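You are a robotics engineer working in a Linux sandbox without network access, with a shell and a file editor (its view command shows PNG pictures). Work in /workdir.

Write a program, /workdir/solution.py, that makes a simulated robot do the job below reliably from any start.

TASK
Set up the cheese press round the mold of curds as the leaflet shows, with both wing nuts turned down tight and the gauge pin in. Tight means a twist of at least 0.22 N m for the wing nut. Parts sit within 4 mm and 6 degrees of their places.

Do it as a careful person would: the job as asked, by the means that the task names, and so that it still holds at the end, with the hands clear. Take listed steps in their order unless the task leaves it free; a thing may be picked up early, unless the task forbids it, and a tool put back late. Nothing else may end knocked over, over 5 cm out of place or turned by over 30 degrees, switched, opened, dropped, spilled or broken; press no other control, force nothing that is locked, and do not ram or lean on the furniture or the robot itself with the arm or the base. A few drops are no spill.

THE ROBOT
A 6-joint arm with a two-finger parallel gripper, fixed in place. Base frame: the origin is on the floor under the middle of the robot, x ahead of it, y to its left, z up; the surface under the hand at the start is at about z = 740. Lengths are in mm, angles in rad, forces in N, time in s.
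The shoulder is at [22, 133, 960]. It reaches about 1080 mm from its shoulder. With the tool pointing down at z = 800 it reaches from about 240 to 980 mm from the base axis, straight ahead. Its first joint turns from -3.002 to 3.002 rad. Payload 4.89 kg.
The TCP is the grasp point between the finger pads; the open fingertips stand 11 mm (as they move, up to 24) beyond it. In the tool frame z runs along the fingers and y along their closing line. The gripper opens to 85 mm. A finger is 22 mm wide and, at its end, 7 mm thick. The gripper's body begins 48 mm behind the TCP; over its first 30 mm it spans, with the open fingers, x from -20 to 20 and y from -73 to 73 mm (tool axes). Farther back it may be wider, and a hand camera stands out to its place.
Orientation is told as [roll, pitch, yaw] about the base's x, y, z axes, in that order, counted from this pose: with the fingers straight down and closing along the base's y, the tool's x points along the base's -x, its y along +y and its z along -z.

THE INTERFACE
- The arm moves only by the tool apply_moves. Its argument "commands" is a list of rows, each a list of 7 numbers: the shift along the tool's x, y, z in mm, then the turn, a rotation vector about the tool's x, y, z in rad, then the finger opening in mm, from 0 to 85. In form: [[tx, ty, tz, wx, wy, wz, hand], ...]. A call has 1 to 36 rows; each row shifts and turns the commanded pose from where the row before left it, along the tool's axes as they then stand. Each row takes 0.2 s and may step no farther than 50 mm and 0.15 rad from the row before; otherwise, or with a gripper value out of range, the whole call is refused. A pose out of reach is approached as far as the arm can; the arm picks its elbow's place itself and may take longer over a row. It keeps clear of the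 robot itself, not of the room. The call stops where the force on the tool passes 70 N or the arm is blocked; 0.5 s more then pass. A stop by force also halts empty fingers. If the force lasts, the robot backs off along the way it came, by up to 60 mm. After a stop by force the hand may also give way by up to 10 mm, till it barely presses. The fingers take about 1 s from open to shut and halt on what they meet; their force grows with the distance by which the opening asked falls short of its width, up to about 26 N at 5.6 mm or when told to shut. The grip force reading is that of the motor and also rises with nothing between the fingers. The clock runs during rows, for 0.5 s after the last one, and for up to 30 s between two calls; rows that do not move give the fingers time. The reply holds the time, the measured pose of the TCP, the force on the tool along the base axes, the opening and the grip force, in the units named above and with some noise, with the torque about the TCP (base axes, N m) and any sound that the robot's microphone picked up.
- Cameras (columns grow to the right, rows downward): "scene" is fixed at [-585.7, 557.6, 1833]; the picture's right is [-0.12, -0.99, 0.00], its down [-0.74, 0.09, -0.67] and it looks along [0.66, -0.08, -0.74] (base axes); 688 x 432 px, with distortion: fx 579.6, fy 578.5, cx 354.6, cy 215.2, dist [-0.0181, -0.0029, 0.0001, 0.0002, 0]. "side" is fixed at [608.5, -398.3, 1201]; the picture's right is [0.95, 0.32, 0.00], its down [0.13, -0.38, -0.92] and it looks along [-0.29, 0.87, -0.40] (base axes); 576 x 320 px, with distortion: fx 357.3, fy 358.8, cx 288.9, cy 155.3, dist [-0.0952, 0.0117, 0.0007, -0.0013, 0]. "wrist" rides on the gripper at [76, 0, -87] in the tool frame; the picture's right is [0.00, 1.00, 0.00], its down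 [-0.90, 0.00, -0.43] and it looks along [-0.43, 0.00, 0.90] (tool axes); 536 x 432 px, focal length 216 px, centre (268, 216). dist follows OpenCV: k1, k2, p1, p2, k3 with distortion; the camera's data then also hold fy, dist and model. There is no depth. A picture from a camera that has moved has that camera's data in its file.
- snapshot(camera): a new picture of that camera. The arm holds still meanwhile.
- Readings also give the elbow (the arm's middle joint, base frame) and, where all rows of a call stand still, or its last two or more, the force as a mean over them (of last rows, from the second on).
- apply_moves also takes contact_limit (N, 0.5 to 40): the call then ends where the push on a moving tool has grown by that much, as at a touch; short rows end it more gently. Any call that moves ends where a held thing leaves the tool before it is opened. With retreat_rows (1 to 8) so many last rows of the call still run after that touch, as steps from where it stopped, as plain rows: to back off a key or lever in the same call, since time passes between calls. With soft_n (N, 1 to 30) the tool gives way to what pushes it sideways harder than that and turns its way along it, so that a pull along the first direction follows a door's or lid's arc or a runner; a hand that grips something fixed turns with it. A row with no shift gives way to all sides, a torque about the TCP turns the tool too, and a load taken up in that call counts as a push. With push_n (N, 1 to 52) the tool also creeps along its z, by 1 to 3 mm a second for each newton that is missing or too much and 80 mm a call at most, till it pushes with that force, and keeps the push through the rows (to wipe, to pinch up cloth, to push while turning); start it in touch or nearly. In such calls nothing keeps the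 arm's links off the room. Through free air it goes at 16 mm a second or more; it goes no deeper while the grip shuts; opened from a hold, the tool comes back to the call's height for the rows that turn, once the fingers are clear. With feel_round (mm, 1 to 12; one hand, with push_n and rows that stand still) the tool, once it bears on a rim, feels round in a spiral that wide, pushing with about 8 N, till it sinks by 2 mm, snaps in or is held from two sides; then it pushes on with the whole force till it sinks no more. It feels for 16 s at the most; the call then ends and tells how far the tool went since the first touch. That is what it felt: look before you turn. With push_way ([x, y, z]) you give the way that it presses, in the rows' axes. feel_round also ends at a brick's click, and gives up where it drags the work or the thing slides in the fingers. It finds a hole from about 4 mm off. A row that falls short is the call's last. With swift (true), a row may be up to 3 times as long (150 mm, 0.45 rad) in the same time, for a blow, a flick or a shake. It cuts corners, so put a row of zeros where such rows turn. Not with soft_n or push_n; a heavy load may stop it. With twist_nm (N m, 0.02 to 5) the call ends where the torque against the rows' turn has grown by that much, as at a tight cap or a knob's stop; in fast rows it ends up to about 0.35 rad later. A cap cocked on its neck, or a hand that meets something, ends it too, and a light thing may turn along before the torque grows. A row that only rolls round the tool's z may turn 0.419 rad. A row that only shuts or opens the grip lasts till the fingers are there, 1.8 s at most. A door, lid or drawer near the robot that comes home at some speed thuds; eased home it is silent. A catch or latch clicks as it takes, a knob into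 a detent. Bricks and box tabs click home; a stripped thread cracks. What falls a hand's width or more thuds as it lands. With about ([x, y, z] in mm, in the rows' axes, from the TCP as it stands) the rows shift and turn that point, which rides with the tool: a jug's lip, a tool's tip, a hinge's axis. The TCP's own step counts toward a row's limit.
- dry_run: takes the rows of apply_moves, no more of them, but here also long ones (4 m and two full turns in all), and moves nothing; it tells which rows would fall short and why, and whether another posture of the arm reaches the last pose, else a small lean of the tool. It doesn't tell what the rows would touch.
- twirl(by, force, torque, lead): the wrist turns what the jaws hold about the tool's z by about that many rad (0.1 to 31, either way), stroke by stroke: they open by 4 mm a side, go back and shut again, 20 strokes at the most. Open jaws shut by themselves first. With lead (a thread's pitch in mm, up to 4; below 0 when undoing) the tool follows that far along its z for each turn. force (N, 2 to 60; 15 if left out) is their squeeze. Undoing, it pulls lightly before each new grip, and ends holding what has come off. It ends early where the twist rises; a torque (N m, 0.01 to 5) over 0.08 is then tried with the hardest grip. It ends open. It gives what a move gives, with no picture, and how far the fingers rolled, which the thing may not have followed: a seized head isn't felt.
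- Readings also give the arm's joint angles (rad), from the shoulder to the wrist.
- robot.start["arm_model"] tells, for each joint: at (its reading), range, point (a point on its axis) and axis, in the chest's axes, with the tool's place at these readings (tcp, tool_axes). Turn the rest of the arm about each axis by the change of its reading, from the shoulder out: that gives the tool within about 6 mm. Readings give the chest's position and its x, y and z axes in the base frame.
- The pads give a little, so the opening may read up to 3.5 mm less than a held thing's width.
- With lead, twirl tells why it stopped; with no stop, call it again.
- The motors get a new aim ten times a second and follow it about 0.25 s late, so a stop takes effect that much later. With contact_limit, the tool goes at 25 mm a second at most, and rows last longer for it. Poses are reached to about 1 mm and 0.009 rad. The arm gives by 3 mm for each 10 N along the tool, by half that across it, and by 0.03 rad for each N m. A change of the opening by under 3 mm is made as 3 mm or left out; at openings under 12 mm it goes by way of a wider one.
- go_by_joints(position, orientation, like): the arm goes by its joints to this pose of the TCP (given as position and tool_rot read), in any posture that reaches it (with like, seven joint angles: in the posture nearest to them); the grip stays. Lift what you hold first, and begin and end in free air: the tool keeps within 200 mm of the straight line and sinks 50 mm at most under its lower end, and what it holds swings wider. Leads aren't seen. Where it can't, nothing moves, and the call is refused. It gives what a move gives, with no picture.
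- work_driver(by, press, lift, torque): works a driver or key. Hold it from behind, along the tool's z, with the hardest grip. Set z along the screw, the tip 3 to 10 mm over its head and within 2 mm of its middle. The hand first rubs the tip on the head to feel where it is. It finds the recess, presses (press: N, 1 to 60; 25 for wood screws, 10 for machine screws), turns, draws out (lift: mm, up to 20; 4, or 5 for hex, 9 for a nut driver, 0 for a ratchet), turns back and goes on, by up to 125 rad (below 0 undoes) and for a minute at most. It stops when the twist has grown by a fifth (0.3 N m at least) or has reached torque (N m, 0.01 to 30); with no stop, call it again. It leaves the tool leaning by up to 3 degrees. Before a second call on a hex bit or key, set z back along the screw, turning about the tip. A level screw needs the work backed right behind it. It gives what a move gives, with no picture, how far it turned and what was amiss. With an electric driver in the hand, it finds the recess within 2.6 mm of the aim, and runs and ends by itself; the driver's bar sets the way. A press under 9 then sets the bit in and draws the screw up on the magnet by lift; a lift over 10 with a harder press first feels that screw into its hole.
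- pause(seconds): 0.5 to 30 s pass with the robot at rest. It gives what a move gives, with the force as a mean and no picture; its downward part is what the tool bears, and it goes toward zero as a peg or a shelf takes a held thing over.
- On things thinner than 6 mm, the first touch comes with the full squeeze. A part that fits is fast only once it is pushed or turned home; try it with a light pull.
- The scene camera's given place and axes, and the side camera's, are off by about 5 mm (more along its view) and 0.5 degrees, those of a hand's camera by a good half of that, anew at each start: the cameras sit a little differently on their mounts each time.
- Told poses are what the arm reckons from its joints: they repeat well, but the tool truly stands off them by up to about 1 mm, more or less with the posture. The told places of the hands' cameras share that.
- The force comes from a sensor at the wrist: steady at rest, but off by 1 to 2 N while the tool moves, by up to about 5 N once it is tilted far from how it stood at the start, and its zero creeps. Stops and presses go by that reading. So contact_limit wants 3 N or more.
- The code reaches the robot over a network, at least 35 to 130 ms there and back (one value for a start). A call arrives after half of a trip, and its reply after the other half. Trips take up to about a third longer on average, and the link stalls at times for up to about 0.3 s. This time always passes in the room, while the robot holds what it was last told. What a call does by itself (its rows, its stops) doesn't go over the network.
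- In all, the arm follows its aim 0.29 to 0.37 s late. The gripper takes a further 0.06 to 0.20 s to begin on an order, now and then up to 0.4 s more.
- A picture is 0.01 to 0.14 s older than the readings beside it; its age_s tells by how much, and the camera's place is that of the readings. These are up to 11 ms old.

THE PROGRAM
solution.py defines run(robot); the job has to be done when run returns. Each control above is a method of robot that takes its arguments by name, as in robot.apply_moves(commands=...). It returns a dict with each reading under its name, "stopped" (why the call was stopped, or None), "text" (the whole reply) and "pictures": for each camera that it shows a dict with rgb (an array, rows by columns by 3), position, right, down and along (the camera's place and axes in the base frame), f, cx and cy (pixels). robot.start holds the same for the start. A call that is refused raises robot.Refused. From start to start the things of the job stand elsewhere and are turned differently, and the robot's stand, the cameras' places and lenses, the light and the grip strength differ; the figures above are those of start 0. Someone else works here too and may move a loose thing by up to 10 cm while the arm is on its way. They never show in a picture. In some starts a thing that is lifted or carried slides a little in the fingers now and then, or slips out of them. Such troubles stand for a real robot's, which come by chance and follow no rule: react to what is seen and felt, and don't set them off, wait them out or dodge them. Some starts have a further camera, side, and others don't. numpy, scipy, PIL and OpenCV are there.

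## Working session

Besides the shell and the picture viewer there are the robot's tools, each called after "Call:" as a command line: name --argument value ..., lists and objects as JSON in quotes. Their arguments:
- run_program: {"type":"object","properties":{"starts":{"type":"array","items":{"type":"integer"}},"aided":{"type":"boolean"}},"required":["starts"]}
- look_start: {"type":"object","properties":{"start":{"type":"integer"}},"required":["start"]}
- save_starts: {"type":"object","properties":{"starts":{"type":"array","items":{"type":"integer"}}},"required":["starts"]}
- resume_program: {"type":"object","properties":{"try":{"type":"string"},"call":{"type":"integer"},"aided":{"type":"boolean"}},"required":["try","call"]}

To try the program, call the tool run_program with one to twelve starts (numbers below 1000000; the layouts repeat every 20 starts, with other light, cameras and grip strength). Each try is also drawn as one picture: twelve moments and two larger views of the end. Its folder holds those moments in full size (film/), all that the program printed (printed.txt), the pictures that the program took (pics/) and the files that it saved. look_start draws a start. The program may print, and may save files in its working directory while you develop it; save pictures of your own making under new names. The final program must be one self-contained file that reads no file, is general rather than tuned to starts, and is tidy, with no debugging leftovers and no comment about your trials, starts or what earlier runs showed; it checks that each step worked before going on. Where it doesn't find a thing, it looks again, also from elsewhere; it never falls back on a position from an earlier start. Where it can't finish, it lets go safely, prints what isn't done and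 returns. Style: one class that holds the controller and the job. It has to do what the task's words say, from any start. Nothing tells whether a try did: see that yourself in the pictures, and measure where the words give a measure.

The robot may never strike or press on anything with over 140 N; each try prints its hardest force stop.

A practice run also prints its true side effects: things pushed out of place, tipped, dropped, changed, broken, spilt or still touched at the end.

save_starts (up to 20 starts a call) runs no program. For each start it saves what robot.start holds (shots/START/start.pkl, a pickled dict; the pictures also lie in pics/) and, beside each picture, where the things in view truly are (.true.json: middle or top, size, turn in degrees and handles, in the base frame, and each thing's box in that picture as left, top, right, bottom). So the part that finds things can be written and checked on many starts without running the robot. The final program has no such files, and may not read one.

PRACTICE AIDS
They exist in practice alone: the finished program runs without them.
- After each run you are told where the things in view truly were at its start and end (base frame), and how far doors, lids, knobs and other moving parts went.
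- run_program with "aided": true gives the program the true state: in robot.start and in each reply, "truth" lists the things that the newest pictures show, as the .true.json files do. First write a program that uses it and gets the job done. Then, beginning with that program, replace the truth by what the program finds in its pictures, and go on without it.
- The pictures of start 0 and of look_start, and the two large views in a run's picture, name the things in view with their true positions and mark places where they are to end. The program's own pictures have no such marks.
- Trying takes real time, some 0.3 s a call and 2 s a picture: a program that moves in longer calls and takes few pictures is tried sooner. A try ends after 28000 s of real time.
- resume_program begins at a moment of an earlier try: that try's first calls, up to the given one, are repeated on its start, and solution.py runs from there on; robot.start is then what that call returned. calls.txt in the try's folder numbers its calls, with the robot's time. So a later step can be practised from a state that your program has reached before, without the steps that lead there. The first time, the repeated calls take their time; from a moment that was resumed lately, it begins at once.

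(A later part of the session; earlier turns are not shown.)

```bash
cd /workdir; cat src/0_*.py 2>/dev/null; cat src/1_*.py; cat src/2_*.py
```

```text
"""Sets up a cheese press round a mold of curds, step by step as its leaflet shows.

Every part is known by its shape and found by fitting that shape to the edges in the hand
camera's pictures. Lengths are in mm, angles in rad, and poses are 4 x 4 matrices.
"""
from functools import lru_cache
from itertools import product
from types import SimpleNamespace

import cv2
import numpy as np
from scipy.spatial import cKDTree
from scipy.spatial.transform import Rotation

X, Y, Z = np.eye(3)
DOWN = np.diag([-1.0, 1.0, -1.0])       # the tool's axes at zero roll, pitch and yaw


# ---------------------------------------------------------------------------- geometry

def unit(vector):
    vector = np.asarray(vector, float)
    return vector / (np.linalg.norm(vector, axis=-1, keepdims=True) + 1e-12)


def turn(vector):
    """The rotation matrix of a rotation vector."""
    return cv2.Rodrigues(np.asarray(vector, float))[0]


def rotvec(matrix):
    return Rotation.from_matrix(matrix[:3, :3]).as_rotvec()


def pose(place=(0, 0, 0), axes=np.eye(3)):
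    matrix = np.eye(4)
    matrix[:3, :3], matrix[:3, 3] = axes, place
    return matrix


def inverse(frame):
    return pose(-frame[:3, :3].T @ frame[:3, 3], frame[:3, :3].T)


def carry(frame, points):
    """Points given in a frame, in that frame's parent."""
    return np.asarray(points, float) @ frame[:3, :3].T + frame[:3, 3]


def shifted(frame, by):
    return pose(frame[:3, 3] + by, frame[:3, :3])


def heading(vector):
    return np.arctan2(vector[1], vector[0])


def bearing(angle):
    """The level direction at this angle from x."""
    return np.array([np.cos(angle), np.sin(angle), 0.0])


def angle_between(a, b):
    return np.arccos(np.clip(unit(a) @ unit(b), -1, 1))


def swing(a, b):
    """The smallest rotation that takes direction a to direction b."""
    axis = np.cross(a, b)
    if np.linalg.norm(axis) < 1e-9:
        axis = np.cross(a, unit([0.6, 0.7, 0.1]))
    return turn(unit(axis) * angle_between(a, b))


def flat_distance(a, b):
    return np.hypot(a[0] - b[0], a[1] - b[1])


def facing_away(frame):
    """A level pose, turned round if need be so that its y points away from the robot."""
    return frame @ pose(axes=turn(np.pi * (frame[:2, 1] @ frame[:2, 3] < 0) * Z))


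def levelled(frame):
    """The nearest pose whose z is upright or upside down."""
    return pose(frame[:3, 3], swing(frame[:3, 2], np.copysign(1, frame[2, 2]) * Z) @ frame[:3, :3])


def tube(inner, outer, low, high, x=0.0):
    """An upright tube, or with inner = 0 a cylinder."""
    return SimpleNamespace(inner=inner, outer=outer, low=low, high=high, x=x, planes=None)


def prism(polygon, low, high, axes=np.eye(3)):
    """A convex polygon (corners anticlockwise) drawn out along the third of the axes."""
    corners = np.array(polygon, float)
    sides = np.roll(corners, -1, axis=0) - corners
    normals = unit(np.c_[sides[:, 1], -sides[:, 0], np.zeros(len(sides))])
    reach = np.r_[(normals[:, :2] * corners).sum(1), high, -low]
    return SimpleNamespace(corners=corners, low=low, high=high, axes=axes, reach=reach,
                           planes=np.r_[normals, [Z, -Z]] @ axes.T)


def box(x, y, z, chamfer=0.0):
    (x0, x1), (y0, y1), c = sorted(x), sorted(y), chamfer
    corners = [(x0 + c, y0), (x1 - c, y0), (x1, y0 + c), (x1, y1 - c),
               (x1 - c, y1), (x0 + c, y1), (x0, y1 - c), (x0, y0 + c)]
    return prism(corners if c else corners[::2], *sorted(z))


def hidden(solids, points, eye, skin=0.25):
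    """Which of the points the solids hide from the eye."""
    sight = eye - points + 1e-9
    covered = np.zeros(len(points), bool)
    for solid in solids:
        if solid.planes is None:
            ends = (np.array([[solid.low + skin], [solid.high - skin]]) - points[:, 2]) / sight[:, 2]
            enter, leave = np.clip(np.sort(ends, axis=0), 0, 1)
            start, step = points[:, :2] - (solid.x, 0), sight[:, :2]
            nearest = np.clip(-(start * step).sum(1) / (step * step).sum(1), enter, leave)
            near, a, b = (np.hypot(*(start + t[:, None] * step).T) for t in (nearest, enter, leave))
            covered |= ((enter < leave) & (near < solid.outer - skin)
                        & (np.maximum(a, b) > solid.inner + skin))
        else:
            rate = sight @ solid.planes.T
            cut = (solid.reach - skin - points @ solid.planes.T) / rate
            covered |= np.where(rate < 0, cut, 0).max(1) < np.where(rate > 0, cut, 1).min(1)
    return covered


def distance_to(solids, points):
    """About how far each point lies outside the solids; below zero inside them."""
    nearest = np.full(len(points), np.inf)
    for solid in solids:
        if solid.planes is None:
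            radius = np.hypot(points[:, 0] - solid.x, points[:, 1])
            gaps = np.c_[radius - solid.outer, solid.inner - radius if solid.inner else -radius - 99,
                         points[:, 2] - solid.high, solid.low - points[:, 2]]
        else:
            gaps = points @ solid.planes.T - solid.reach
        nearest = np.minimum(nearest, gaps.max(1))
    return nearest


def circle(radius, z, step, x=0.0):
    """Points on a level circle, each followed by its tangent."""
    angles = np.linspace(0, 2 * np.pi, max(12, int(2 * np.pi * radius / step)), endpoint=False)
    c, s, zero = np.cos(angles), np.sin(angles), np.zeros(len(angles))
    return np.c_[x + radius * c, radius * s, z + zero, -s, c, zero]


def line(a, b, step):
    """Points on a straight edge, each followed by its tangent."""
    a, b = np.asarray(a, float), np.asarray(b, float)
    count = max(1, round(np.linalg.norm(b - a) / step))
    along = (np.arange(count)[:, None] + 0.5) / count
    return np.c_[a + along * (b - a), np.tile(unit(b - a), (count, 1))]


def rims(solid, step, levels=None):
    """The edges round a solid's two end faces, or round its cuts at other levels."""
    levels = (solid.low, solid.high) if levels is None else levels
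    if solid.planes is None:
        return np.vstack([circle(r, z, step, solid.x)
                          for r in (solid.inner, solid.outer) if r for z in levels])
    return np.vstack([line(solid.axes @ (*a, z), solid.axes @ (*b, z), step) for z in levels
                      for a, b in zip(solid.corners, np.roll(solid.corners, -1, axis=0))])


def skin_points(solids, step):
    """Points spread over the solids' sides and tops."""
    points = []
    for solid in solids:
        levels = np.linspace(solid.low, solid.high, 2 + int((solid.high - solid.low) / step))
        points.append(rims(solid, step, levels)[:, :3])
        if solid.planes is not None or not solid.inner:
            rim = rims(solid, 2 * step, [solid.high])[:, :3]
            middle = rim.mean(0)
            rings = np.linalg.norm(rim - middle, axis=1).min() // (2 * step) + 1
            points += [middle + (rim - middle) * k / rings for k in np.arange(rings)]
    return np.vstack(points)


def shape(solids, step, marks=(), edges=None):
    """A part: its solids, and the edges that show on it, with round marks (radius, z, x)."""
    edges = [rims(solid, step) for solid in solids] if edges is None else edges
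    edges = np.vstack(edges + [circle(r, z, min(step, 2.0) if r < 10 else step, x) for r, z, x in marks])
    edges = edges[distance_to(solids, edges[:, :3]) > -0.2]
    skin = skin_points(solids, 5.0)
    return SimpleNamespace(solids=solids, edges=edges, step=step, skin=skin,
                           radius=np.linalg.norm(skin, axis=1).max())


# ---------------------------------------------------------------------------- the parts and the hand

ROD_X, ROD_TOP, BOARD = 95.0, 176.0, 26.0     # the base's origin is the middle of its top face
MAT = 12.0                                    # the mat's thickness
PITCH, HUB = 1.25, 16.6                       # of a nut's thread, and the width of its hub
TIGHT = 0.34                                  # N m; leaves a margin over the 0.22 that is asked for

STEPS = [   # part, its place along the base, its height over the board, how far it is lowered in, its guide
    SimpleNamespace(kind=kind, x=x, height=height, drop=drop, guide=guide)
    for kind, places, height, drop, guide in [
        ("dish", [0], 11.7, 3, "base"),
        ("mold", [0], 37, 3, "dish"),
        ("follower", [0], 58.7, 25, "mold"),
        ("pusher", [0], 73, 19, "follower"),
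        ("press bar", [0], 100, 84, "rod"),
        ("seat", [ROD_X, -ROD_X], 112, 68, "rod"),
        ("spring", [ROD_X, -ROD_X], 132, 60, "rod"),
        ("top bar", [0], 154, 28, "rod"),
        ("collar", [ROD_X, -ROD_X], 164, 16, "rod"),
        ("nut", [ROD_X, -ROD_X], 182.5, 4, "rod"),
        ("pin", [0], 180, 52, "top bar")]
    for x in places]


def wing(side):
    corners = [(7.5, -7.7), (17, -4.5), (21, 3), (19.7, 9.8), (15.7, 10.3), (7.5, 1.0)]
    return prism(corners, -1.5, 1.5, np.c_[side * X, Z, -side * Y])


PARTS = {
    "base": shape([box((-130, 130), (-75, 75), (-BOARD, 0), 9), tube(66.3, 71.7, 0, 3)]
                  + [tube(0, 4, 0, ROD_TOP - 1, x) for x in (-ROD_X, ROD_X)], 5.0,
                  [(r, z, x) for x in (-ROD_X, ROD_X) for r, z in ((8, 2), (3, ROD_TOP))]),
    "dish": shape([tube(62, 65, -11, 11), tube(0, 63, -11, -8), tube(46, 49, -9, -5)], 4.0),
    "mold": shape([tube(42, 45, -32.5, 32.5), tube(0, 42, -32.5, 7)], 3.0),
    "follower": shape([tube(0, 40.8, -14.5, -6.5), tube(0, 12.5, -6.5, 14)], 2.5),
    "pusher": shape([tube(0, 27, -18, 18.5)], 2.5),
    "press bar": shape([box((-115, 115), (-17, 17), (-8, 8))], 4.0, [(4.6, 8, x) for x in (-ROD_X, ROD_X)]),
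    "seat": shape([tube(4.8, 12.7, -3.2, 3.2)], 1.5),
    "spring": shape([tube(6.2, 8.5, -15, 15)], 1.5, [(8.5, z, 0) for z in (-9, -3, 3, 9)]),
    "top bar": shape([box((-115, 115), (-14, 14), (-6, 6))], 4.0, [(4.6, 6, -ROD_X), (5.5, 6, 0), (4.6, 6, ROD_X)]),
    "collar": shape([tube(4.8, 10.6, -3.3, 3.3)], 1.5),
    "nut": shape([tube(4, 8.3, -10.5, 1.5), wing(1), wing(-1)], 1.5),
    "pin": shape([tube(0, 4.2, -73, -5), tube(0, 9, -5, 5.5)], 2.0, [(7.3, 7, 0)]),
    "stand": shape([tube(5.5, 16.5, -7, 7)], 2.0),
    "rod": shape([tube(0, 4, -60, -1)], 1.5, [(3, 0, 0)]),
    "mat": shape([box((-420, 420), (-160, 160), (-MAT, 0), 12)], 12.0),
    "leaflet": shape([box((-250, 250), (0, 6), (0, 300))], 20.0),
}


def fingertip(opening):
    """How far the fingertips stand beyond the TCP at this opening."""
    return np.sqrt(57.1 ** 2 - (opening / 2 - 5) ** 2) - 32.2


@lru_cache(maxsize=None)
def hand(opening):
    """The solids of the hand in the tool frame, and points on those that may come near a top."""
    tip, half = fingertip(opening), opening / 2
    solids = [box((38, 99), (-14, 14), (-124, -82)), box((-54, -28), (-16, 16), (-117, -80)),
              tube(0, 40, -200, -97), box((-20, 20), (-43, 43), (-98, -48))]
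    for side in (1, -1):
        solids += [box((-11, 11), (side * half, side * (half + 7)), (tip - 38, tip)),
                   box((-8, 8), (side * (half + 5), side * (half + 14)), (tip - 38, tip - 9)),
                   box((-19, 19), (side * half, side * (half + 33)), (-50, tip - 36)),
                   box((-19, 19), (side * 10, side * max(66, half + 33)), (-92, -48))]
    return SimpleNamespace(solids=solids, skin=np.vstack([rims(solid, 3.0) for solid in solids])[:, :3])


def open_pads():
    """The open finger pads, with the edges of them that the hand camera sees."""
    solids, edges = [], []
    for side in (1, -1):
        near, far, back, tip = side * 42.65, side * 49.3, -26.2, 10.3
        solids.append(box((-11, 11), (near, far), (back, tip)))
        path = [(-11, near, -12), (-11, near, tip), (11, near, tip), (11, far, tip),
                (11, far, back), (11, near, back), (11, near, tip)]
        edges += [line(a, b, 1.3) for a, b in zip(path, path[1:])]
    return shape(solids, 1.3, edges=edges)


def pinch(centre, closing, approach, width, depth, direct=True):
    """A way to take a part: the fingertips go so deep past the middle of the two contacts.

    Only a direct pinch leaves the part free to be put in its place.
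    """
    return SimpleNamespace(frame=pose(centre, np.c_[np.cross(closing, approach), closing, approach]),
                           width=width, depth=depth, direct=direct)


def across(z, width, depth):
    """The pinches across a round part."""
    return [pinch(z * Z, way, -Z, width, depth) for way in ROUND]


def endways(z, width, approach):
    """The pinches of a part's two ends."""
    return [pinch(z * Z, side * Z, approach, width, 6, False) for side in (1, -1)]


PADS = open_pads()
ROUND = [bearing(angle) for angle in np.radians(np.arange(0, 360, 15))]
PINCHES = {
    "dish": [pinch(63.5 * side * way + 4 * Z, way, -Z, 4, 6) for way in ROUND for side in (1, -1)],
    "mold": [pinch(43.5 * side * way + 22 * Z, way, -Z, 4, 10) for way in ROUND for side in (1, -1)],
    "follower": across(5, 25, 8),
    "pusher": across(10, 54, 8),
    "press bar": [pinch(x * X, side * Y, -Z, 34, 6) for x in (0, 12, -12, 24, -24) for side in (1, -1)],
    "seat": across(0, 25.6, 6) + endways(0, 8, X),
    "spring": across(4, 17, 7) + endways(0, 32, X),
    "top bar": [pinch(x * X, side * Y, -Z, 28, 5) for x in (0, 12, -12, 24, -24) for side in (1, -1)],
    "collar": across(0, 21.6, 6) + endways(0, 8, X),
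    "nut": [pinch(3.5 * Z, side * X, -Z, 42, 6) for side in (1, -1)] + endways(-2.5, 15, Y),
    "pin": across(0, 18, 6),
}
LARGE = ("dish", "mold", "follower", "press bar", "top bar", "pusher")
SMALL = ("seat", "spring", "collar", "nut", "pin")
REVERSIBLE = ("seat", "spring", "collar")


def make_thing(kind, frame):
    return SimpleNamespace(kind=kind, part=PARTS[kind], pose=frame, placed=False, seen=0.0, evidence=0.0)


def resting(height, tilt=0, step=360, span=360, rolls=(0,)):
    """Poses of a part whose middle is so high over a top, with its axis tilted by so many degrees."""
    return [pose(height * Z, turn(yaw * Z) @ turn(np.radians(tilt) * X) @ turn(np.radians(roll) * Z))
            for yaw in np.radians(np.arange(0, span, step)) for roll in rolls]


RESTING = {     # how each part may lie about; the first pose is the upright one
    "mat": resting(0),
    "base": resting(BOARD),
    "dish": resting(11),
    "mold": resting(32.5),
    "follower": resting(14.5) + resting(12, 14, 45),
    "pusher": resting(19) + resting(15, 21, 45),
    "press bar": resting(8),
    "top bar": resting(6),
    "pin": resting(73) + resting(9, 86, 6),
    "seat": resting(4) + resting(12.5, 48, 30) + resting(13, 90, 22.5, 180),
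    "collar": resting(4) + resting(11, 48, 30) + resting(11, 90, 22.5, 180),
    "spring": resting(16) + resting(8.5, 90, 15, 180) + resting(15, 55, 30),
    "nut": (resting(10.5, 0, 15, 180) + resting(8.5, 90, 15, rolls=(0, 18, -18)) + resting(9.5, 90, 30, rolls=(40, -40))
            + resting(10, 140, 20) + resting(10.5, 180, 15, 180)),
}
TELLTALE = {"mat": 0, "base": 1, "dish": 11, "mold": 32.5, "follower": -6.5, "pusher": 18.5,
            "press bar": 8, "top bar": 6, "pin": 6}       # the level of the edges that give a part away
```

```bash
cd /workdir; cat src/3_*.py
```

```text
# ---------------------------------------------------------------------------- vision

FREE = (30, 30, 30, 1, 1, 1)              # slacks for fitting: any pose nearby,
LEVEL = (30, 30, 0.05, 1e-3, 1e-3, 1)     # or one that keeps its height and lean


def find_edges(rgb):
    """Places, normals' angles and weights of a picture's sharp edges; soft shadows are left out."""
    fine, wide = cv2.GaussianBlur(rgb, (0, 0), 0.6), cv2.GaussianBlur(rgb, (0, 0), 2.5)
    gx, gy, wx, wy = (cv2.Scharr(im, -1, dx, 1 - dx, scale=1 / 32) for im in (fine, wide) for dx in (1, 0))
    xx, yy, xy = (gx * gx).mean(2), (gy * gy).mean(2), (gx * gy).mean(2)
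    angle = 0.5 * np.arctan2(2 * xy, xx - yy)
    size = np.sqrt(0.5 * (xx + yy + np.hypot(xx - yy, 2 * xy)))
    c, s = np.cos(angle), np.sin(angle)
    slope = np.sqrt(((wx * c[..., None] + wy * s[..., None]) ** 2).mean(2))
    rows, cols = np.indices(size.shape, np.float32)
    ahead, behind = (cv2.remap(size, cols + k * c, rows + k * s, cv2.INTER_CUBIC) for k in (1, -1))
    floor = np.percentile(size[:250], 25)
    strength = (size - slope - 0.5 * floor) / (wide.mean(2) + 25)
    keep = (size >= ahead) & (size > behind) & (strength > 0.005)
    offset = 0.5 * (ahead - behind)[keep] / (2 * size - ahead - behind)[keep]
    places = np.c_[cols[keep] + offset * c[keep], rows[keep] + offset * s[keep]]
    return places, angle[keep], np.clip(strength[keep] / 0.025, 0, 1)


def make_view(picture, camera, blockers=()):
    """A picture made ready for fitting; blockers are (solids, pose) of things in the way."""
    rgb = np.asarray(picture["rgb"], np.float32)
    places, angles, weights = find_edges(rgb)
    doubled = np.c_[np.cos(2 * angles), np.sin(2 * angles)]
    field = np.zeros((*rgb.shape[:2], 2), np.float32)
    cols, rows = np.clip(places.round().astype(int), 0, (rgb.shape[1] - 1, rgb.shape[0] - 1)).T
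    field[rows, cols] = doubled * weights[:, None]
    return SimpleNamespace(
        rgb=cv2.GaussianBlur(rgb, (0, 0), 0.8), camera=camera, blockers=list(blockers), picture=picture,
        focal=np.array([picture["f"], picture.get("fy", picture["f"])]), dist=picture.get("dist"),
        centre=np.array([picture["cx"], picture["cy"]]) - 0.5, size=np.array(rgb.shape[1::-1]),
        places=places, doubled=doubled, weights=weights, field=field, blurred={},
        tree=cKDTree(np.c_[places, 2.0 * doubled]))


def behind(view, blockers, keep=1):
    """The same view with other things in the way; keep is how many of the old ones stay."""
    return SimpleNamespace(**{**vars(view), "blockers": view.blockers[:keep] + blockers})


def told_camera(picture):
    return pose(picture["position"], np.c_[picture["right"], picture["down"], picture["along"]])


def project(view, points):
    """Pixels of points in the base frame; far outside the picture for those behind the camera."""
    local = (points - view.camera[:3, 3]) @ view.camera[:3, :3]
    flat = local[..., :2] / np.maximum(local[..., 2:], 1e-3)
    if view.dist is not None:
        r2 = np.minimum((flat * flat).sum(-1, keepdims=True), 1.5)
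        flat = flat * (1 + view.dist[0] * r2 + view.dist[1] * r2 * r2)
    return flat * view.focal + view.centre


def in_picture(view, pixels, margin=3):
    return ((pixels > margin) & (pixels < view.size - 1 - margin)).all(-1)


def visible(view, points):
    """Which points lie in the picture with no known thing before them."""
    seen = in_picture(view, project(view, points))
    for solids, frame in view.blockers:
        back = inverse(frame)
        seen[seen] = ~hidden(solids, carry(back, points[seen]), carry(back, view.camera[:3, 3]))
    return seen


def look_up(image, pixels):
    """The image's values at the nearest pixels."""
    cols = np.clip(pixels[..., 0] + 0.5, 0, image.shape[1] - 1).astype(np.intp)
    rows = np.clip(pixels[..., 1] + 0.5, 0, image.shape[0] - 1).astype(np.intp)
    return image[rows, cols]


def edge_field(view, blur):
    """Near edges, a vector of up to unit length at twice the angle of their normal."""
    if blur not in view.blurred:
        field = cv2.GaussianBlur(view.field, (0, 0), blur) * np.float32(2.6 * blur)
        view.blurred[blur] = field / np.maximum(1, np.linalg.norm(field, axis=2, keepdims=True))
    return view.blurred[blur]


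def outline(part, frame, view):
    """The part's edges that this view should show: points, pixels and normals in the picture."""
    eye = carry(inverse(frame), view.camera[:3, 3])
    edges = [part.edges]
    for solid in part.solids:
        if solid.planes is None and solid.high - solid.low > 5:
            ratio = solid.outer / flat_distance(eye, (solid.x, 0))
            for side in (1, -1) if ratio < 0.9 else ():
                angle = heading(eye - solid.x * X) + side * np.arccos(ratio)
                foot = solid.x * X + solid.outer * bearing(angle)
                edges.append(line(foot + solid.low * Z, foot + solid.high * Z, part.step))
    edges = np.vstack(edges)
    edges = edges[~hidden(part.solids, edges[:, :3], eye)]
    points = carry(frame, edges[:, :3])
    pixels = project(view, points)
    along = project(view, points + 0.1 * edges[:, 3:] @ frame[:3, :3].T) - pixels
    length = np.linalg.norm(along, axis=1) * np.linalg.norm(points - view.camera[:3, 3], axis=1)
    keep = visible(view, points) & (length > 0.03 * view.focal[0])
    return points[keep], pixels[keep], unit(along[keep, ::-1] * (-1, 1))


def double_angle(normals):
    return np.c_[normals[:, 0] ** 2 - normals[:, 1] ** 2, 2 * normals[:, 0] * normals[:, 1]]


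def match(view, pixels, normals, reach):
    """For each point of an outline, how far off the nearest like edge is and how well it agrees."""
    doubled = double_angle(normals)
    _, index = view.tree.query(np.c_[pixels, 2.0 * doubled])
    offset = view.places[index] - pixels
    across = (offset * normals).sum(1)
    aside = np.maximum((offset * offset).sum(1) - across ** 2 - 0.6, 0)
    parallel = np.clip((view.doubled[index] * doubled).sum(1), 0, 1) ** 2
    return across, view.weights[index] * parallel * np.exp(-0.5 * (across ** 2 + 0.5 * aside) / reach ** 2)


def agreement(part, frame, views, reach=0.8):
    """The share of the part's outline that the pictures show, from 0 to 1."""
    found = [match(view, *outline(part, frame, view)[1:], reach)[1] for view in views]
    found = np.concatenate(found)
    return found.sum() / (len(found) + 8)


def equations(view, frame, points, normals, reach):
    """Weighted rates of an outline's pixels by its part's shift and turn, and how far they are off."""
    pixels = project(view, points)
    across, weight = match(view, pixels, normals, reach)
    rate = 10 * np.stack([((project(view, points + 0.1 * step) - pixels) * normals).sum(1)
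                          for step in np.eye(3)], axis=1)
    root = np.sqrt(weight)
    return np.c_[rate, np.cross(points - frame[:3, 3], rate)] * root[:, None], across * root


def nudged(frame, step):
    return pose(frame[:3, 3] + step[:3], turn(step[3:]) @ frame[:3, :3])


def fit(part, frame, views, slack=FREE, axes=np.eye(3), reaches=(2.5, 1.7, 1.2, 0.9, 0.7)):
    """Moves a pose until the part's outline lies on the edges.

    slack tells how far the pose may well be off, along and about the given axes.
    """
    spread = np.kron(np.eye(2), axes)
    stiffness = spread @ np.diag(1 / np.square(slack)) @ spread.T
    first = frame
    for reach in reaches:
        outlines, seen_at = [(view, *outline(part, frame, view)) for view in views], frame
        for _ in range(2):
            normal = stiffness + np.diag([0.02, 0.02, 0.02, 4, 4, 4])
            pull = stiffness @ np.r_[first[:3, 3] - frame[:3, 3], rotvec(first @ inverse(frame))]
            for view, points, _, normals in outlines:
                rate, off = equations(view, frame, carry(frame @ inverse(seen_at), points), normals, reach)
                normal, pull = normal + rate.T @ rate, pull + rate.T @ off
            frame = nudged(frame, np.linalg.solve(normal, pull))
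    return frame


def sweep(part, frame, views, shifts, blur, count=60):
    """A rough agreement of the part with the pictures, for each of many shifts of its pose."""
    total, weight = np.zeros(len(shifts)), 0.0
    for view in views:
        points, _, normals = outline(part, frame, view)
        if len(points) >= 8:
            pick = np.linspace(0, len(points) - 1, min(count, len(points))).astype(int)
            field = look_up(edge_field(view, blur), project(view, points[pick] + shifts[:, None]))
            total += (field * double_angle(normals[pick])).sum(2).mean(1) * len(points)
            weight += len(points)
    return total / (weight + 8)


def grid(reach, step):
    """Level shifts within a circle."""
    x, y = np.mgrid[-(reach // step):reach // step + 1, -(reach // step):reach // step + 1] * step
    inside = np.hypot(x, y) <= reach
    return np.c_[x[inside], y[inside], np.zeros(inside.sum())]


def chart(middle, half, step=2.0):
    """The cells of a level map: its middle's pose and its half lengths along that pose's x and y."""
    y, x = np.mgrid[-half[1]:half[1] + 1:step, -half[0]:half[0] + 1:step]
    return SimpleNamespace(cells=carry(middle, np.dstack([x, y, 0 * x])), axes=middle[:3, :3], step=step)


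def edge_map(views, area, z):
    """The views' edges laid on a map at heights z: their mean doubled direction, and their strength."""
    cells = (area.cells * (1, 1, 0) + np.multiply.outer(z, Z)).reshape(-1, 3)
    total, strength, count = np.zeros(len(cells), complex), np.zeros(len(cells)), np.full(len(cells), 0.1)
    for view in views:
        seen = np.flatnonzero(visible(view, cells))
        pixels = project(view, cells[seen])
        field = look_up(edge_field(view, 1.2), pixels) @ (1, 1j)
        normals = np.c_[np.cos(np.angle(field) / 2), np.sin(np.angle(field) / 2)]
        dx, dy = (((project(view, cells[seen] + way) - pixels) * normals).sum(1) for way in area.axes.T[:2])
        weight = (250 / np.linalg.norm(cells[seen] - view.camera[:3, 3], axis=1)) ** 2
        total[seen] += weight * abs(field) * np.exp(2j * np.arctan2(dy, dx))
        strength[seen] += weight * abs(field)
        count[seen] += weight
    return tuple((value / count).reshape(area.cells.shape[:2]) for value in (total, strength))


def peaks(score, apart, count):
    """Rows and columns of the highest peaks that lie so many cells apart."""
    tops = np.argwhere(score >= cv2.dilate(score, np.ones((2 * apart + 1,) * 2)))
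    return sorted(map(tuple, tops), key=lambda top: -score[top])[:count]


def likely_poses(kind, views, area, floor, count=3):
    """Upright poses on a floor at which a large part's telltale edges seem to show."""
    z = floor + RESTING[kind][0][2, 3]
    field = edge_map(views, area, z + TELLTALE[kind])[0]
    field = cv2.GaussianBlur(np.dstack([field.real, field.imag]).astype(np.float32), (0, 0), 1.0)
    edges = PARTS[kind].edges[abs(PARTS[kind].edges[:, 2] - TELLTALE[kind]) < 2.5]
    half = int(PARTS[kind].radius / area.step) + 2
    round_part = PARTS[kind].solids[0].planes is None
    yaws, scores = [0.0] if round_part else np.arange(0, np.pi, min(0.05, 6 / PARTS[kind].radius)), []
    for yaw in yaws:
        cols, rows = (edges[:, :3] @ turn(yaw * Z).T / area.step + half + 0.5).astype(int).T[:2]
        kernel = np.zeros((2 * half + 1, 2 * half + 1, 2), np.float32)
        np.add.at(kernel, (rows, cols), -double_angle(edges[:, 3:] @ turn(yaw * Z).T) / len(edges))
        scores.append(sum(cv2.filter2D(field[..., i], -1, kernel[..., i], borderType=cv2.BORDER_CONSTANT)
                          for i in (0, 1)))
    best = np.argmax(scores, axis=0)
    return [pose((*area.cells[top][:2], z), turn(yaws[best[top]] * Z) @ area.axes)
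            for top in peaks(np.max(scores, axis=0), 8, count)]


def likely_places(views, area, z):
    """Small spots at which edges of all directions crowd together, as they do on a small part."""
    field, strength = edge_map(views, area, z)
    real, imag, strength = (cv2.GaussianBlur(value, (0, 0), 6 / area.step)
                            for value in (field.real, field.imag, strength))
    crowd = strength - np.hypot(real, imag)
    crowd -= cv2.GaussianBlur(crowd, (0, 0), 22 / area.step)
    return [area.cells[top] for top in peaks(crowd, 5, 30) if crowd[top] > 0.06]


def evidence(part, frame, views):
    """By how much, in mm a view, the outline that shows outweighs that which is missing."""
    found = np.concatenate([match(view, *outline(part, frame, view)[1:], 0.8)[1] for view in views])
    return (found - 0.3).sum() * part.step / len(views)


def best_pose(part, guesses, views, shifts):
    """The pose that suits the views best, starting from guesses that may be off by the shifts."""
    rough = []
    for guess in guesses:
        scores = sweep(part, guess, views, shifts, 1.3, 50)
        rough.append((scores.max(), shifted(guess, shifts[scores.argmax()])))
    rough.sort(key=lambda item: -item[0])
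    fits = [fit(part, frame, views, (10, 10, 3, 0.3, 0.3, 1)) for _, frame in rough[:1 + min(3, len(rough) // 8)]]
    return max(fits, key=lambda frame: evidence(part, frame, views))


def calibrate(views, thing):
    """How the hand camera truly sits against its told pose.

    Fits that error to the open finger pads and to a level thing of known height, whose place
    is fitted along with it.
    """
    error = np.eye(4)
    for reach in np.repeat((4, 3, 2, 1.4, 1, 0.7), 3):
        normal, pull = np.diag([0.02, 0.02, 0.02, 100, 100, 100, 0.02, 0.02, 1e6, 1e9, 1e9, 100]), np.zeros(12)
        for view in views:
            for seen_in, part, frame, weight, loose in ((view, thing.part, thing.pose, 1, 1),
                                                        (behind(view, [], 0), PADS, view.tool, 4, 0)):
                points, _, normals = outline(part, frame, seen_in)
                rate, off = equations(view, frame, points, normals, reach)
                axes, lever = view.camera[:3, :3], frame[:3, 3] - view.camera[:3, 3]
                row = np.c_[-rate[:, :3] @ axes, -(rate[:, 3:] + np.cross(lever, rate[:, :3])) @ axes, loose * rate]
                normal, pull = normal + weight * row.T @ row, pull + weight * row.T @ off
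        step = np.linalg.solve(normal, pull)
        change = nudged(np.eye(4), step[:6])
        error, thing.pose = error @ change, nudged(thing.pose, step[6:])
        for view in views:
            view.camera = view.camera @ change
    return error
```

```bash
cd /workdir; cat src/4_*.py; cat src/5_*.py
```

```text
# ---------------------------------------------------------------------------- the arm

SMALLEST = np.r_[1, 1, 1, np.radians([0.5, 0.5, 0.5])]      # the arm's smallest shifts and turns
STANDOFF = 40.0     # from this far the hand has a last look at what it is about to take
HOVER = 26.0        # and from this high above it at the place where that is to go


def arm_pose(arm, joints):
    """The tool's pose at these joint angles, with a point on each joint's axis and the axes."""
    frame, points, axes = arm.chest, [], []
    for point, axis, change in zip(arm.points, arm.axes, joints - arm.at):
        points.append(carry(frame, point))
        axes.append(frame[:3, :3] @ axis)
        rotation = turn(axis * change)
        frame = frame @ pose(point - rotation @ point, rotation)
    return frame @ arm.tool, np.array(points), np.array(axes)


def arm_joints(arm, tool, near):
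    """Joint angles close to the given ones that bring the tool to a pose, or None."""
    joints = np.array(near, float)
    for _ in range(30):
        reached, points, axes = arm_pose(arm, joints)
        rotation = cv2.Rodrigues(tool[:3, :3] @ reached[:3, :3].T)[0].ravel()
        miss = np.r_[(tool[:3, 3] - reached[:3, 3]) / 400, rotation]
        if abs(miss).max() < 1e-3:
            return joints
        rates = np.c_[np.cross(axes, reached[:3, 3] - points) / 400, axes].T
        step = np.linalg.solve(rates.T @ rates + 1e-4 * np.eye(6), rates.T @ miss)
        joints += step / max(1, abs(step).max() / 0.4)
    return None


def arm_balls(arm, joints):
    """Middles and radii of balls that cover the forearm and the wrist."""
    _, points, axes = arm_pose(arm, joints)
    links = [(points[2], points[3] - 120 * axes[2], 42), (points[3] + 160 * axes[3], points[4], 46),
             (points[4], points[5] - 100 * axes[5], 46), (points[5] - 140 * axes[5], points[5], 46)]
    along = np.linspace(0, 1, 9)[:, None]
    return (np.vstack([a + along * (b - a) for a, b, _ in links]),
            np.repeat([radius for _, _, radius in links], len(along)))


def tool_axes(yaw, pitch=0.0, roll=0.0):
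    return turn(yaw * Z) @ turn(pitch * Y) @ turn(roll * X) @ DOWN


def poses_between(start, goal, step=40.0, long_way=False):
    """Poses along a straight move, in steps that one row may take."""
    lean = rotvec(swing(start[:3, 2], goal[:3, 2]))
    twist = rotvec((turn(lean) @ start[:3, :3]).T @ goal[:3, :3])[2]
    twist -= 2 * np.pi * np.sign(twist) * long_way
    shift = goal[:3, 3] - start[:3, 3]
    count = int(np.ceil(max(np.linalg.norm(shift) / step, np.hypot(np.linalg.norm(lean), twist) / 0.14, 1)))
    return [pose(start[:3, 3] + t * shift, turn(t * lean) @ start[:3, :3] @ turn(t * twist * Z))
            for t in np.arange(1, count + 1) / count]


class Setback(Exception):
    """A step went wrong."""



# ---------------------------------------------------------------------------- the controller and the job

class CheesePress:
    """Drives the robot through the leaflet's steps."""

    def __init__(self, robot):
        self.robot, self.reading = robot, robot.start
        model = robot.start["arm_model"]
        self.turning = [i for i, axis in enumerate(model["axis"]) if any(axis)]
        at, limits, points, axes = (np.array(model[key], float)[self.turning]
                                    for key in ("at", "range", "point", "axis"))
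        self.arm = SimpleNamespace(
            at=at, limits=limits, points=points, axes=unit(axes),
            chest=pose(robot.start["chest position"], np.transpose(robot.start["chest axes"])),
            tool=pose(model["tcp"], Rotation.from_matrix(np.transpose(model["tool_axes"])).as_matrix()))
        self.opening = 85.0             # as last asked for
        self.table = 740.0              # the height of the table's top
        self.base = self.mat = None
        self.things = []                # all that is known to stand about
        self.held = self.grip = None    # the thing in the fingers, and its pose in the tool frame
        self.width = 0.0                # the opening that was read on taking it
        self.failed = []                # tool poses of grasps that didn't work
        self.mount = inverse(self.tool()) @ told_camera(robot.start["pictures"]["wrist"])
        self.mount_error = np.eye(4)

    # ------------------------------------------------------------------------ moving

    def tool(self):
        roll, pitch, yaw = self.reading["tool_rot"]
        return pose(self.reading["position"], tool_axes(yaw, pitch, roll))

    def joints(self):
        return np.array(self.reading["joint angles"], float)[self.turning]

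    def force(self):
        return np.array(self.reading.get("mean force", self.reading["ft_force"]))

    def send(self, poses, rest=0, **options):
        """Runs through poses, then stands still for some rows; tells why the call stopped, if it did."""
        rows, last = [], self.tool()
        for target in poses:
            step = inverse(last) @ target
            rows.append(np.r_[step[:3, 3], rotvec(step), self.opening].round(6).tolist())
            last = target
        rows += [[0.0] * 6 + [float(self.opening)]] * rest
        for first in range(0, len(rows), 36):
            self.reading = self.robot.apply_moves(commands=rows[first:first + 36], **options)
            if self.reading["stopped"]:
                return self.reading["stopped"]
        return None

    def glide(self, goal, step=40.0, rest=1, **options):
        """A straight move."""
        return self.send(poses_between(self.tool(), goal, step), rest, **options)

    def shift(self, by, step=40.0, **options):
        return self.glide(shifted(self.tool(), by), step, **options)

    def align(self, goal):
        """A short straight move that ends as near its goal as the arm's smallest steps allow."""
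        if self.glide(goal):
            raise Setback(self.reading["stopped"])
        miss = np.r_[goal[:3, 3] - self.tool()[:3, 3], rotvec(goal @ inverse(self.tool()))]
        steps = np.round(0.9 * miss / SMALLEST)
        if steps.any():
            self.glide(nudged(self.tool(), steps * SMALLEST))

    def feel(self, by, step=1.0, limit=4.0):
        """A slow move that ends at a touch; tells whether it did."""
        return bool(self.shift(by, step, rest=0, contact_limit=limit))

    def roll(self, angle, lead=0.0, step=0.4, **options):
        """Rolls the tool about its z, and follows a thread of this lead."""
        tool, count = self.tool(), int(np.ceil(abs(angle) / step))
        return self.send([tool @ pose(lead * part / (2 * np.pi) * Z, turn(part * Z))
                          for part in angle * np.arange(1, count + 1) / count], **options)

    def set_fingers(self, opening):
        self.opening = float(np.clip(opening, 0, 85))
        self.send([], rest=3)

    def holding(self):
        return self.reading["grip_width"] > self.opening + 1.5

    # ------------------------------------------------------------------------ keeping clear

    def obstacles(self, *ignore):
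        """Points on all the things that the arm has to keep off."""
        return np.vstack([[(0, 0, -1e4)]] + [
            carry(thing.pose, thing.part.skin) for thing in self.others(self.held, *ignore)])

    def others(self, *ignore):
        return [thing for thing in self.things if not any(thing is other for other in ignore)]

    def floor(self, points):
        """The height of the board, the mat or the table under each point."""
        height = np.full(len(points), self.table)
        for thing in (self.mat, self.base):
            local = carry(inverse(thing.pose), points) * (1, 1, 0) - 5 * Z
            height[distance_to(thing.part.solids[:1], local) < 1.0] = thing.pose[2, 3]
        return height

    def headroom(self, tool, opening):
        """How far the hand is above the floor under it."""
        points = carry(tool, hand(round(opening)).skin)
        return (points[:, 2] - self.floor(points)).min()

    def clearance(self, tool, opening, points, grip=None):
        """The narrowest gap between the points and the hand, with its load if a grip is given."""
        near = carry(inverse(tool), points[np.linalg.norm(points - tool[:3, 3], axis=1) < 210])
        gaps = distance_to(hand(round(opening)).solids, near)
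        if grip is not None:
            gaps = np.minimum(gaps, distance_to(self.held.part.solids, carry(inverse(grip), near)))
        return gaps.min(initial=60.0)

    def arm_is_free(self, joints, points, margin=12.0):
        """Whether joint angles are within their limits and keep the arm's links off everything."""
        if not self.within_limits(joints):
            return False
        middles, radii = arm_balls(self.arm, joints)
        lowest = (middles[:, 2] - radii).min() - margin
        high = points[points[:, 2] > lowest]
        return lowest > self.table + MAT and not (len(high) and (cKDTree(high).query(middles)[0] < radii + margin).any())

    def within_limits(self, joints, margin=0.02):
        return joints is not None and bool(
            ((joints > self.arm.limits[:, 0] + margin) & (joints < self.arm.limits[:, 1] - margin)).all()
            and abs(np.sin(joints[4])) > 0.25)

    def posture(self, tool):
        """The joint angles for a pose, elbow up as at the start, or None where it is out of reach."""
        joints = self.arm.at.copy()
        start = arm_pose(self.arm, joints)[0]
        joints[0] += heading(tool[:3, 3]) - heading(start[:3, 3])
        start = arm_pose(self.arm, joints)[0]
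        level = pose(tool[:3, 3], swing(start[:3, 2], tool[:3, 2]) @ start[:3, :3])
        for stage in poses_between(start, level, 300)[2::3] + [level]:
            joints = arm_joints(self.arm, stage, joints)
            if joints is None:
                return None
        joints[5] = (joints[5] + rotvec(inverse(level) @ tool)[2] + np.pi) % (2 * np.pi) - np.pi
        return joints if self.within_limits(joints, 0.1) else None

    def way_to(self, goal, margin=16.0):
        """Poses of a free way to a goal: straight if that will do, else up, across and down."""
        start, points = self.tool(), self.obstacles()
        openings = {round(self.reading["grip_width"])} | (set() if self.held else {round(self.opening)})

        def gap(tool):
            return min(self.clearance(tool, opening, points, self.grip) for opening in openings)

        def free(way):
            joints = self.joints()
            for before, tool in zip([start] + way, way):
                joints = arm_joints(self.arm, tool, joints)
                upright = min(flat_distance(tool[:3, 3], end[:3, 3]) for end in (start, goal)) < 1
                if (not self.arm_is_free(joints, points, 6.0) or gap(tool) < (least if upright else margin)
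                        or gap(shifted(tool, (before - tool)[:3, 3] / 2)) < least):
                    return False
            return True

        least = min(5.0, gap(start) - 1.5, gap(goal) - 1.5)
        for height, long_way in product((125, 190, 260, 310, 370), (False, True)):
            over = [shifted(end, max(0, self.table + height - end[2, 3]) * Z) for end in (start, goal)]
            way = poses_between(*over, long_way=long_way)
            if over[0][2, 3] > start[2, 3]:
                way = poses_between(start, over[0]) + [over[0]] + way
            if over[1][2, 3] > goal[2, 3]:
                way = way + [over[1]] + poses_between(over[1], goal)
            if free(way):
                return way
        return None

    def travel(self, goal):
        """Goes through free air to a pose and comes to rest there."""
        way = self.way_to(goal)
        if way is None:
            raise Setback("no free way for the arm")
        if self.send(way, rest=1):
            raise Setback(self.reading["stopped"])

    # ------------------------------------------------------------------------ looking

    def snap(self, camera="wrist"):
        return self.robot.snapshot(camera=camera)["pictures"][camera]

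    def view(self, picture=None):
        """A calibrated view of the hand camera, with the tool's pose at that moment."""
        picture = self.snap() if picture is None else picture
        told = told_camera(picture)
        tool = told @ inverse(self.mount)
        view = make_view(picture, told @ self.mount_error,
                         [(hand(round(self.reading["grip_width"])).solids[3:], tool)])
        view.tool = tool
        return view

    def among(self, views, place, *ignore):
        """The views with the known things around a place in the way."""
        near = [(thing.part.solids, thing.pose) for thing in self.others(*ignore)
                if flat_distance(thing.pose[:3, 3], place) < thing.part.radius + 110]
        return [behind(view, near) for view in views]

    def look_at(self, place, spots=((70, 0), (-5, 65), (-5, -65)), lowest=105):
        """Views of a place from above; each spot is where it is to lie along the tool's x and y."""
        if not self.held:
            self.opening = 85.0
        views, points = [], self.obstacles()
        for spot in spots:
            for lift, swerve in product((0, 40, 85, 145), (0, 0.7, -0.7, 1.5, -1.5, 2.3, -2.3)):
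                axes = tool_axes(heading(self.base.pose[:3, 1]) + swerve)
                tool = pose(place + (lowest + lift) * Z - axes @ (*spot, 0), axes)
                if (self.clearance(tool, 85, points, self.grip) > 18
                        and self.arm_is_free(self.posture(tool), points) and self.way_to(tool)):
                    self.travel(tool)
                    views.append(self.view())
                    break
        return views
```

```bash
cd /workdir; cat src/6_*.py
```

```text
    # ------------------------------------------------------------------------ getting one's bearings

    def spot(self, kind, views, area, floor):
        """The pose of the base or the mat as the views show it in an area, or None."""
        part = PARTS[kind]
        fits = [fit(part, frame, views, LEVEL, reaches=(4, 3, 2, 1.4, 1))
                for frame in likely_poses(kind, views, area, floor)]
        frame = max(fits, key=lambda frame: agreement(part, frame, views))
        return facing_away(frame) if agreement(part, frame, views) > 0.4 else None

    def find_base(self):
        """Finds the base roughly: in the scene camera's picture, or else from above."""
        self.shift(max(0, self.table + 350 - self.tool()[2, 3]) * Z)
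        high, area = self.tool(), chart(pose(), (1100, 1100), 4.0)
        for angle in (None, 0, 0.6, -0.6, 1.2, -1.2):
            if angle is not None:
                self.travel(pose(axes=turn(angle * Z)) @ high)
            picture = self.snap("scene" if angle is None else "wrist")
            frame = self.spot("base", [make_view(picture, told_camera(picture))], area, self.table + MAT)
            if frame is not None:
                self.base = make_thing("base", frame)
                self.things = [self.base]
                return
        raise Setback("the base is nowhere to be seen")

    def calibrate_camera(self):
        """Finds the base exactly, and on it the hand camera's true pose; returns the views taken."""
        pictures, mounts, away = [], [], heading(self.base.pose[:3, 1])
        for yaw, pitch in ((1.5, 0), (-1.5, 0), (0, -0.4), (0, 0.35)):
            self.travel(pose(carry(self.base.pose, (0, -70, 282)), tool_axes(away + yaw, pitch)))
            pictures.append(self.snap())
            mounts.append(inverse(self.tool()) @ told_camera(pictures[-1]))
        mount = np.mean(mounts, axis=0)
        self.mount = pose(mount[:3, 3], Rotation.from_matrix(mount[:3, :3]).as_matrix())
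        self.mount_error = np.eye(4)
        views = [self.view(picture) for picture in pictures]
        frame = self.spot("base", views, chart(self.base.pose, (280, 240), 3.0), self.table + MAT)
        if frame is None:
            raise Setback("the base is no longer where it was")
        self.base.pose = frame
        self.touch_board()
        self.mount_error = calibrate(views, self.base)
        if min(agreement(self.base.part, self.base.pose, [view]) for view in views) < 0.45:
            raise Setback("the hand camera's pictures of the base don't agree")
        return views

    def touch_board(self):
        """Feels how high the base's top is."""
        self.opening = 20.0
        self.travel(pose(carry(self.base.pose, (0, 0, 50)), tool_axes(heading(self.base.pose[:3, 1]))))
        touched = self.feel(-45 * Z)
        top = self.tool()[2, 3] - fingertip(20)
        self.shift(40 * Z)
        if not touched:
            raise Setback("the base's top can't be felt")
        self.base.pose[2, 3], self.table = top, top - BOARD - MAT

    def survey(self, views):
        """Finds the mat and all the parts."""
        frame = self.spot("mat", views, chart(self.base.pose, (560, 320), 4.0), self.table)
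        if frame is None:
            raise Setback("the mat is nowhere to be seen")
        self.mat = make_thing("mat", frame)
        self.things.append(make_thing("leaflet", frame @ pose((-110, 195, -MAT), turn(-0.52 * X))))
        for x in (-330, -170, 20, 220, 400):
            views += self.look_at(carry(frame, (x, -70, 0)), [(0, 0)], 235)
        self.mat.pose = fit(self.mat.part, frame, self.among(views, frame[:3, 3]), LEVEL)
        area = chart(frame @ pose(-40 * Y), (500, 200))
        self.scan_large(views, area)
        self.search(LARGE + SMALL, frame[:3, 3], self.leads(views, area))

    def follow_base(self):
        """Finds the base anew, with all that is on it; tells whether it has moved."""
        before = self.base.pose
        views = self.look_at(before[:3, 3], ((-40, 90), (-40, -90)), 300)
        if self.held:
            views = [behind(view, [(self.held.part.solids, view.tool @ self.grip)]) for view in views]
        stack, fits = [thing for thing in self.things if thing.placed], []
        for frame in likely_poses("base", views, chart(before, (280, 240), 3.0), self.table + MAT):
            frame = facing_away(frame)
            blockers = [(thing.part.solids, frame @ inverse(before) @ thing.pose) for thing in stack]
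            masked = [behind(view, blockers, 2) for view in views]
            frame = fit(self.base.part, frame, masked, LEVEL)
            fits.append((agreement(self.base.part, frame, masked), frame))
        seen, frame = max(fits, key=lambda item: item[0])
        if seen < 0.35:
            raise Setback("the base is no longer to be seen")
        for thing in stack + [self.base]:
            thing.pose = frame @ inverse(before) @ thing.pose
        return np.linalg.norm(carry(frame, ROD_X * X) - carry(before, ROD_X * X)) > 3

    # ------------------------------------------------------------------------ finding things

    def known(self, kind):
        return [thing for thing in self.things if thing.kind == kind]

    def missing(self, kinds):
        return [kind for kind in kinds if len(self.known(kind)) < sum(step.kind == kind for step in STEPS)]

    def unmasked(self, views):
        """The views without what the known things hide."""
        blockers = [(thing.part.solids, thing.pose) for thing in self.others(self.held) + [self.mat]]
        return [behind(view, blockers) for view in views]

    def best_views(self, views, place, count=4):
        """The nearest of the views that show a place, with the known things in the way."""
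        probes = place + grid(10, 10)
        views = [view for view in self.among(views, place) if visible(view, probes).mean() > 0.5]
        return sorted(views, key=lambda view: np.linalg.norm(view.camera[:3, 3] - place))[:count]

    def judged(self, kind, frame, views):
        """A thing at a pose, with how well the views bear it out."""
        thing = make_thing(kind, frame)
        thing.seen, thing.evidence = agreement(thing.part, frame, views), evidence(thing.part, frame, views)
        thing.sure = thing.evidence > 34 if kind in SMALL else thing.seen > (0.6 if "bar" in kind else 0.45)
        return thing

    def identify(self, kind, views, guess, reach, rests=None):
        """A thing of this kind as it best suits the views, near a level guess of where it rests."""
        place, part = guess[:3, 3] * (1, 1, 0), PARTS[kind]
        floors = np.unique(self.floor(place + grid(part.radius + 4, part.radius / 2)))
        guesses = [pose(place, guess[:3, :3]) @ rest for rest in rests or RESTING[kind]]
        frame = best_pose(part, guesses, views, np.vstack([grid(reach, 2.0) + z * Z for z in floors]))
        heights = floors + RESTING[kind][0][2, 3]
        level = heights[abs(heights - frame[2, 3]).argmin()]
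        points = carry(frame, part.skin)
        gap = (points[:, 2] - self.floor(points)).min()
        up = frame[:3, 2] * (np.sign(frame[2, 2]) if kind in REVERSIBLE else 1)
        if angle_between(up, Z) < 0.1 and abs(level - frame[2, 3]) < 3 and kind != "pin":
            frame = fit(part, pose((*frame[:2, 3], level), turn(heading(frame[:3, 0]) * Z)), views, LEVEL)
        elif abs(up[2]) < 0.2 and len(floors) == 1 and abs(gap) < 3:
            frame = fit(part, shifted(frame, -gap * Z), views, (3, 3, 0.2, 0.3, 0.3, 0.3))
        return self.judged(kind, frame, views)

    def scan_large(self, views, area):
        """Takes note of the missing parts that the views show standing upright in an area."""
        for kind in self.missing(LARGE + ("pin",)):
            found = []
            for guess in likely_poses(kind, self.unmasked(views), area, self.table + MAT):
                near = self.best_views(views, guess[:3, 3] + 8 * Z, 6)
                if len(near) > 1:
                    found.append(self.identify(kind, near, guess, 6, RESTING[kind][:1] * (kind == "pin")))
            found = [thing for thing in found if thing.sure]
            if found:
                self.things.append(max(found, key=lambda thing: thing.seen))
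                if kind == "pin" and not self.known("stand"):
                    self.things.append(make_thing("stand", pose(carry(self.things[-1].pose, -66 * Z))))

    def leads(self, views, area):
        """Places where the views show something small that isn't known yet."""
        z = self.floor(area.cells.reshape(-1, 3)).reshape(area.cells.shape[:2]) + 6
        places = likely_places(self.unmasked(views), area, z)
        return [place * (1, 1, 0) + (self.floor(place[None])[0] + 6) * Z for place in places]

    def scan(self, views, place):
        """Takes note of the missing parts that close views show around a place."""
        self.scan_large(views, chart(pose(place), (230, 230)))
        for lead in self.leads(views, chart(pose(place), (120, 120)))[:10]:
            near = self.best_views(views, lead)
            taken = np.linalg.norm(self.obstacles() - lead, axis=1).min() < 7
            if self.missing(SMALL) and len(near) > 1 and not taken:
                kinds = [kind for kind in SMALL if kind != "pin" or self.missing([kind])]
                best = max((self.identify(kind, near, pose(lead), 8) for kind in kinds),
                           key=lambda thing: thing.evidence)
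                if best.sure and self.missing([best.kind]):
                    self.things.append(best)

    def search(self, kinds, near, leads=()):
        """Looks at the leads, then all over the table from near to far, till no such part is missing."""
        raster = chart(self.mat.pose @ pose(-50 * Y), (480, 180), 120.0).cells.reshape(-1, 3)
        visited = []
        for place in list(leads) + sorted(raster, key=lambda place: flat_distance(place, near)):
            explained = np.linalg.norm(self.obstacles() - place, axis=1).min() < 12
            if not self.missing(kinds):
                return
            if not explained and all(flat_distance(place, other) > 70 for other in visited):
                visited.append(place)
                views = self.look_at(place, ((20, 55), (20, -55)), 125)
                if len(views) > 1:
                    self.scan(views, place)
        if self.missing(kinds):
            raise Setback(f"the {self.missing(kinds)[0]} is nowhere to be seen")

    def find(self, kind):
        """A part of this kind that is still to be placed, just as it lies now."""
        for _ in range(4):
            self.search([kind], self.tool()[:3, 3]) if all(t.placed for t in self.known(kind)) else None
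            old = next(thing for thing in self.known(kind) if not thing.placed)
            place = old.pose[:3, 3]
            views = self.look_at(place)
            self.things = self.others(old)
            if len(views) > 1:
                near = self.among(views, place)
                guess = pose(place, turn(heading(old.pose[:3, 0]) * Z))
                for thing in (self.identify(kind, near, guess, 6),
                              self.judged(kind, fit(old.part, old.pose, near), near)):
                    if thing.sure:
                        self.things.append(thing)
                        return thing
                self.scan(views, place)
            if all(thing.placed for thing in self.known(kind)):
                self.search([kind], place)
        raise Setback(f"the {kind} can't be made out")
```

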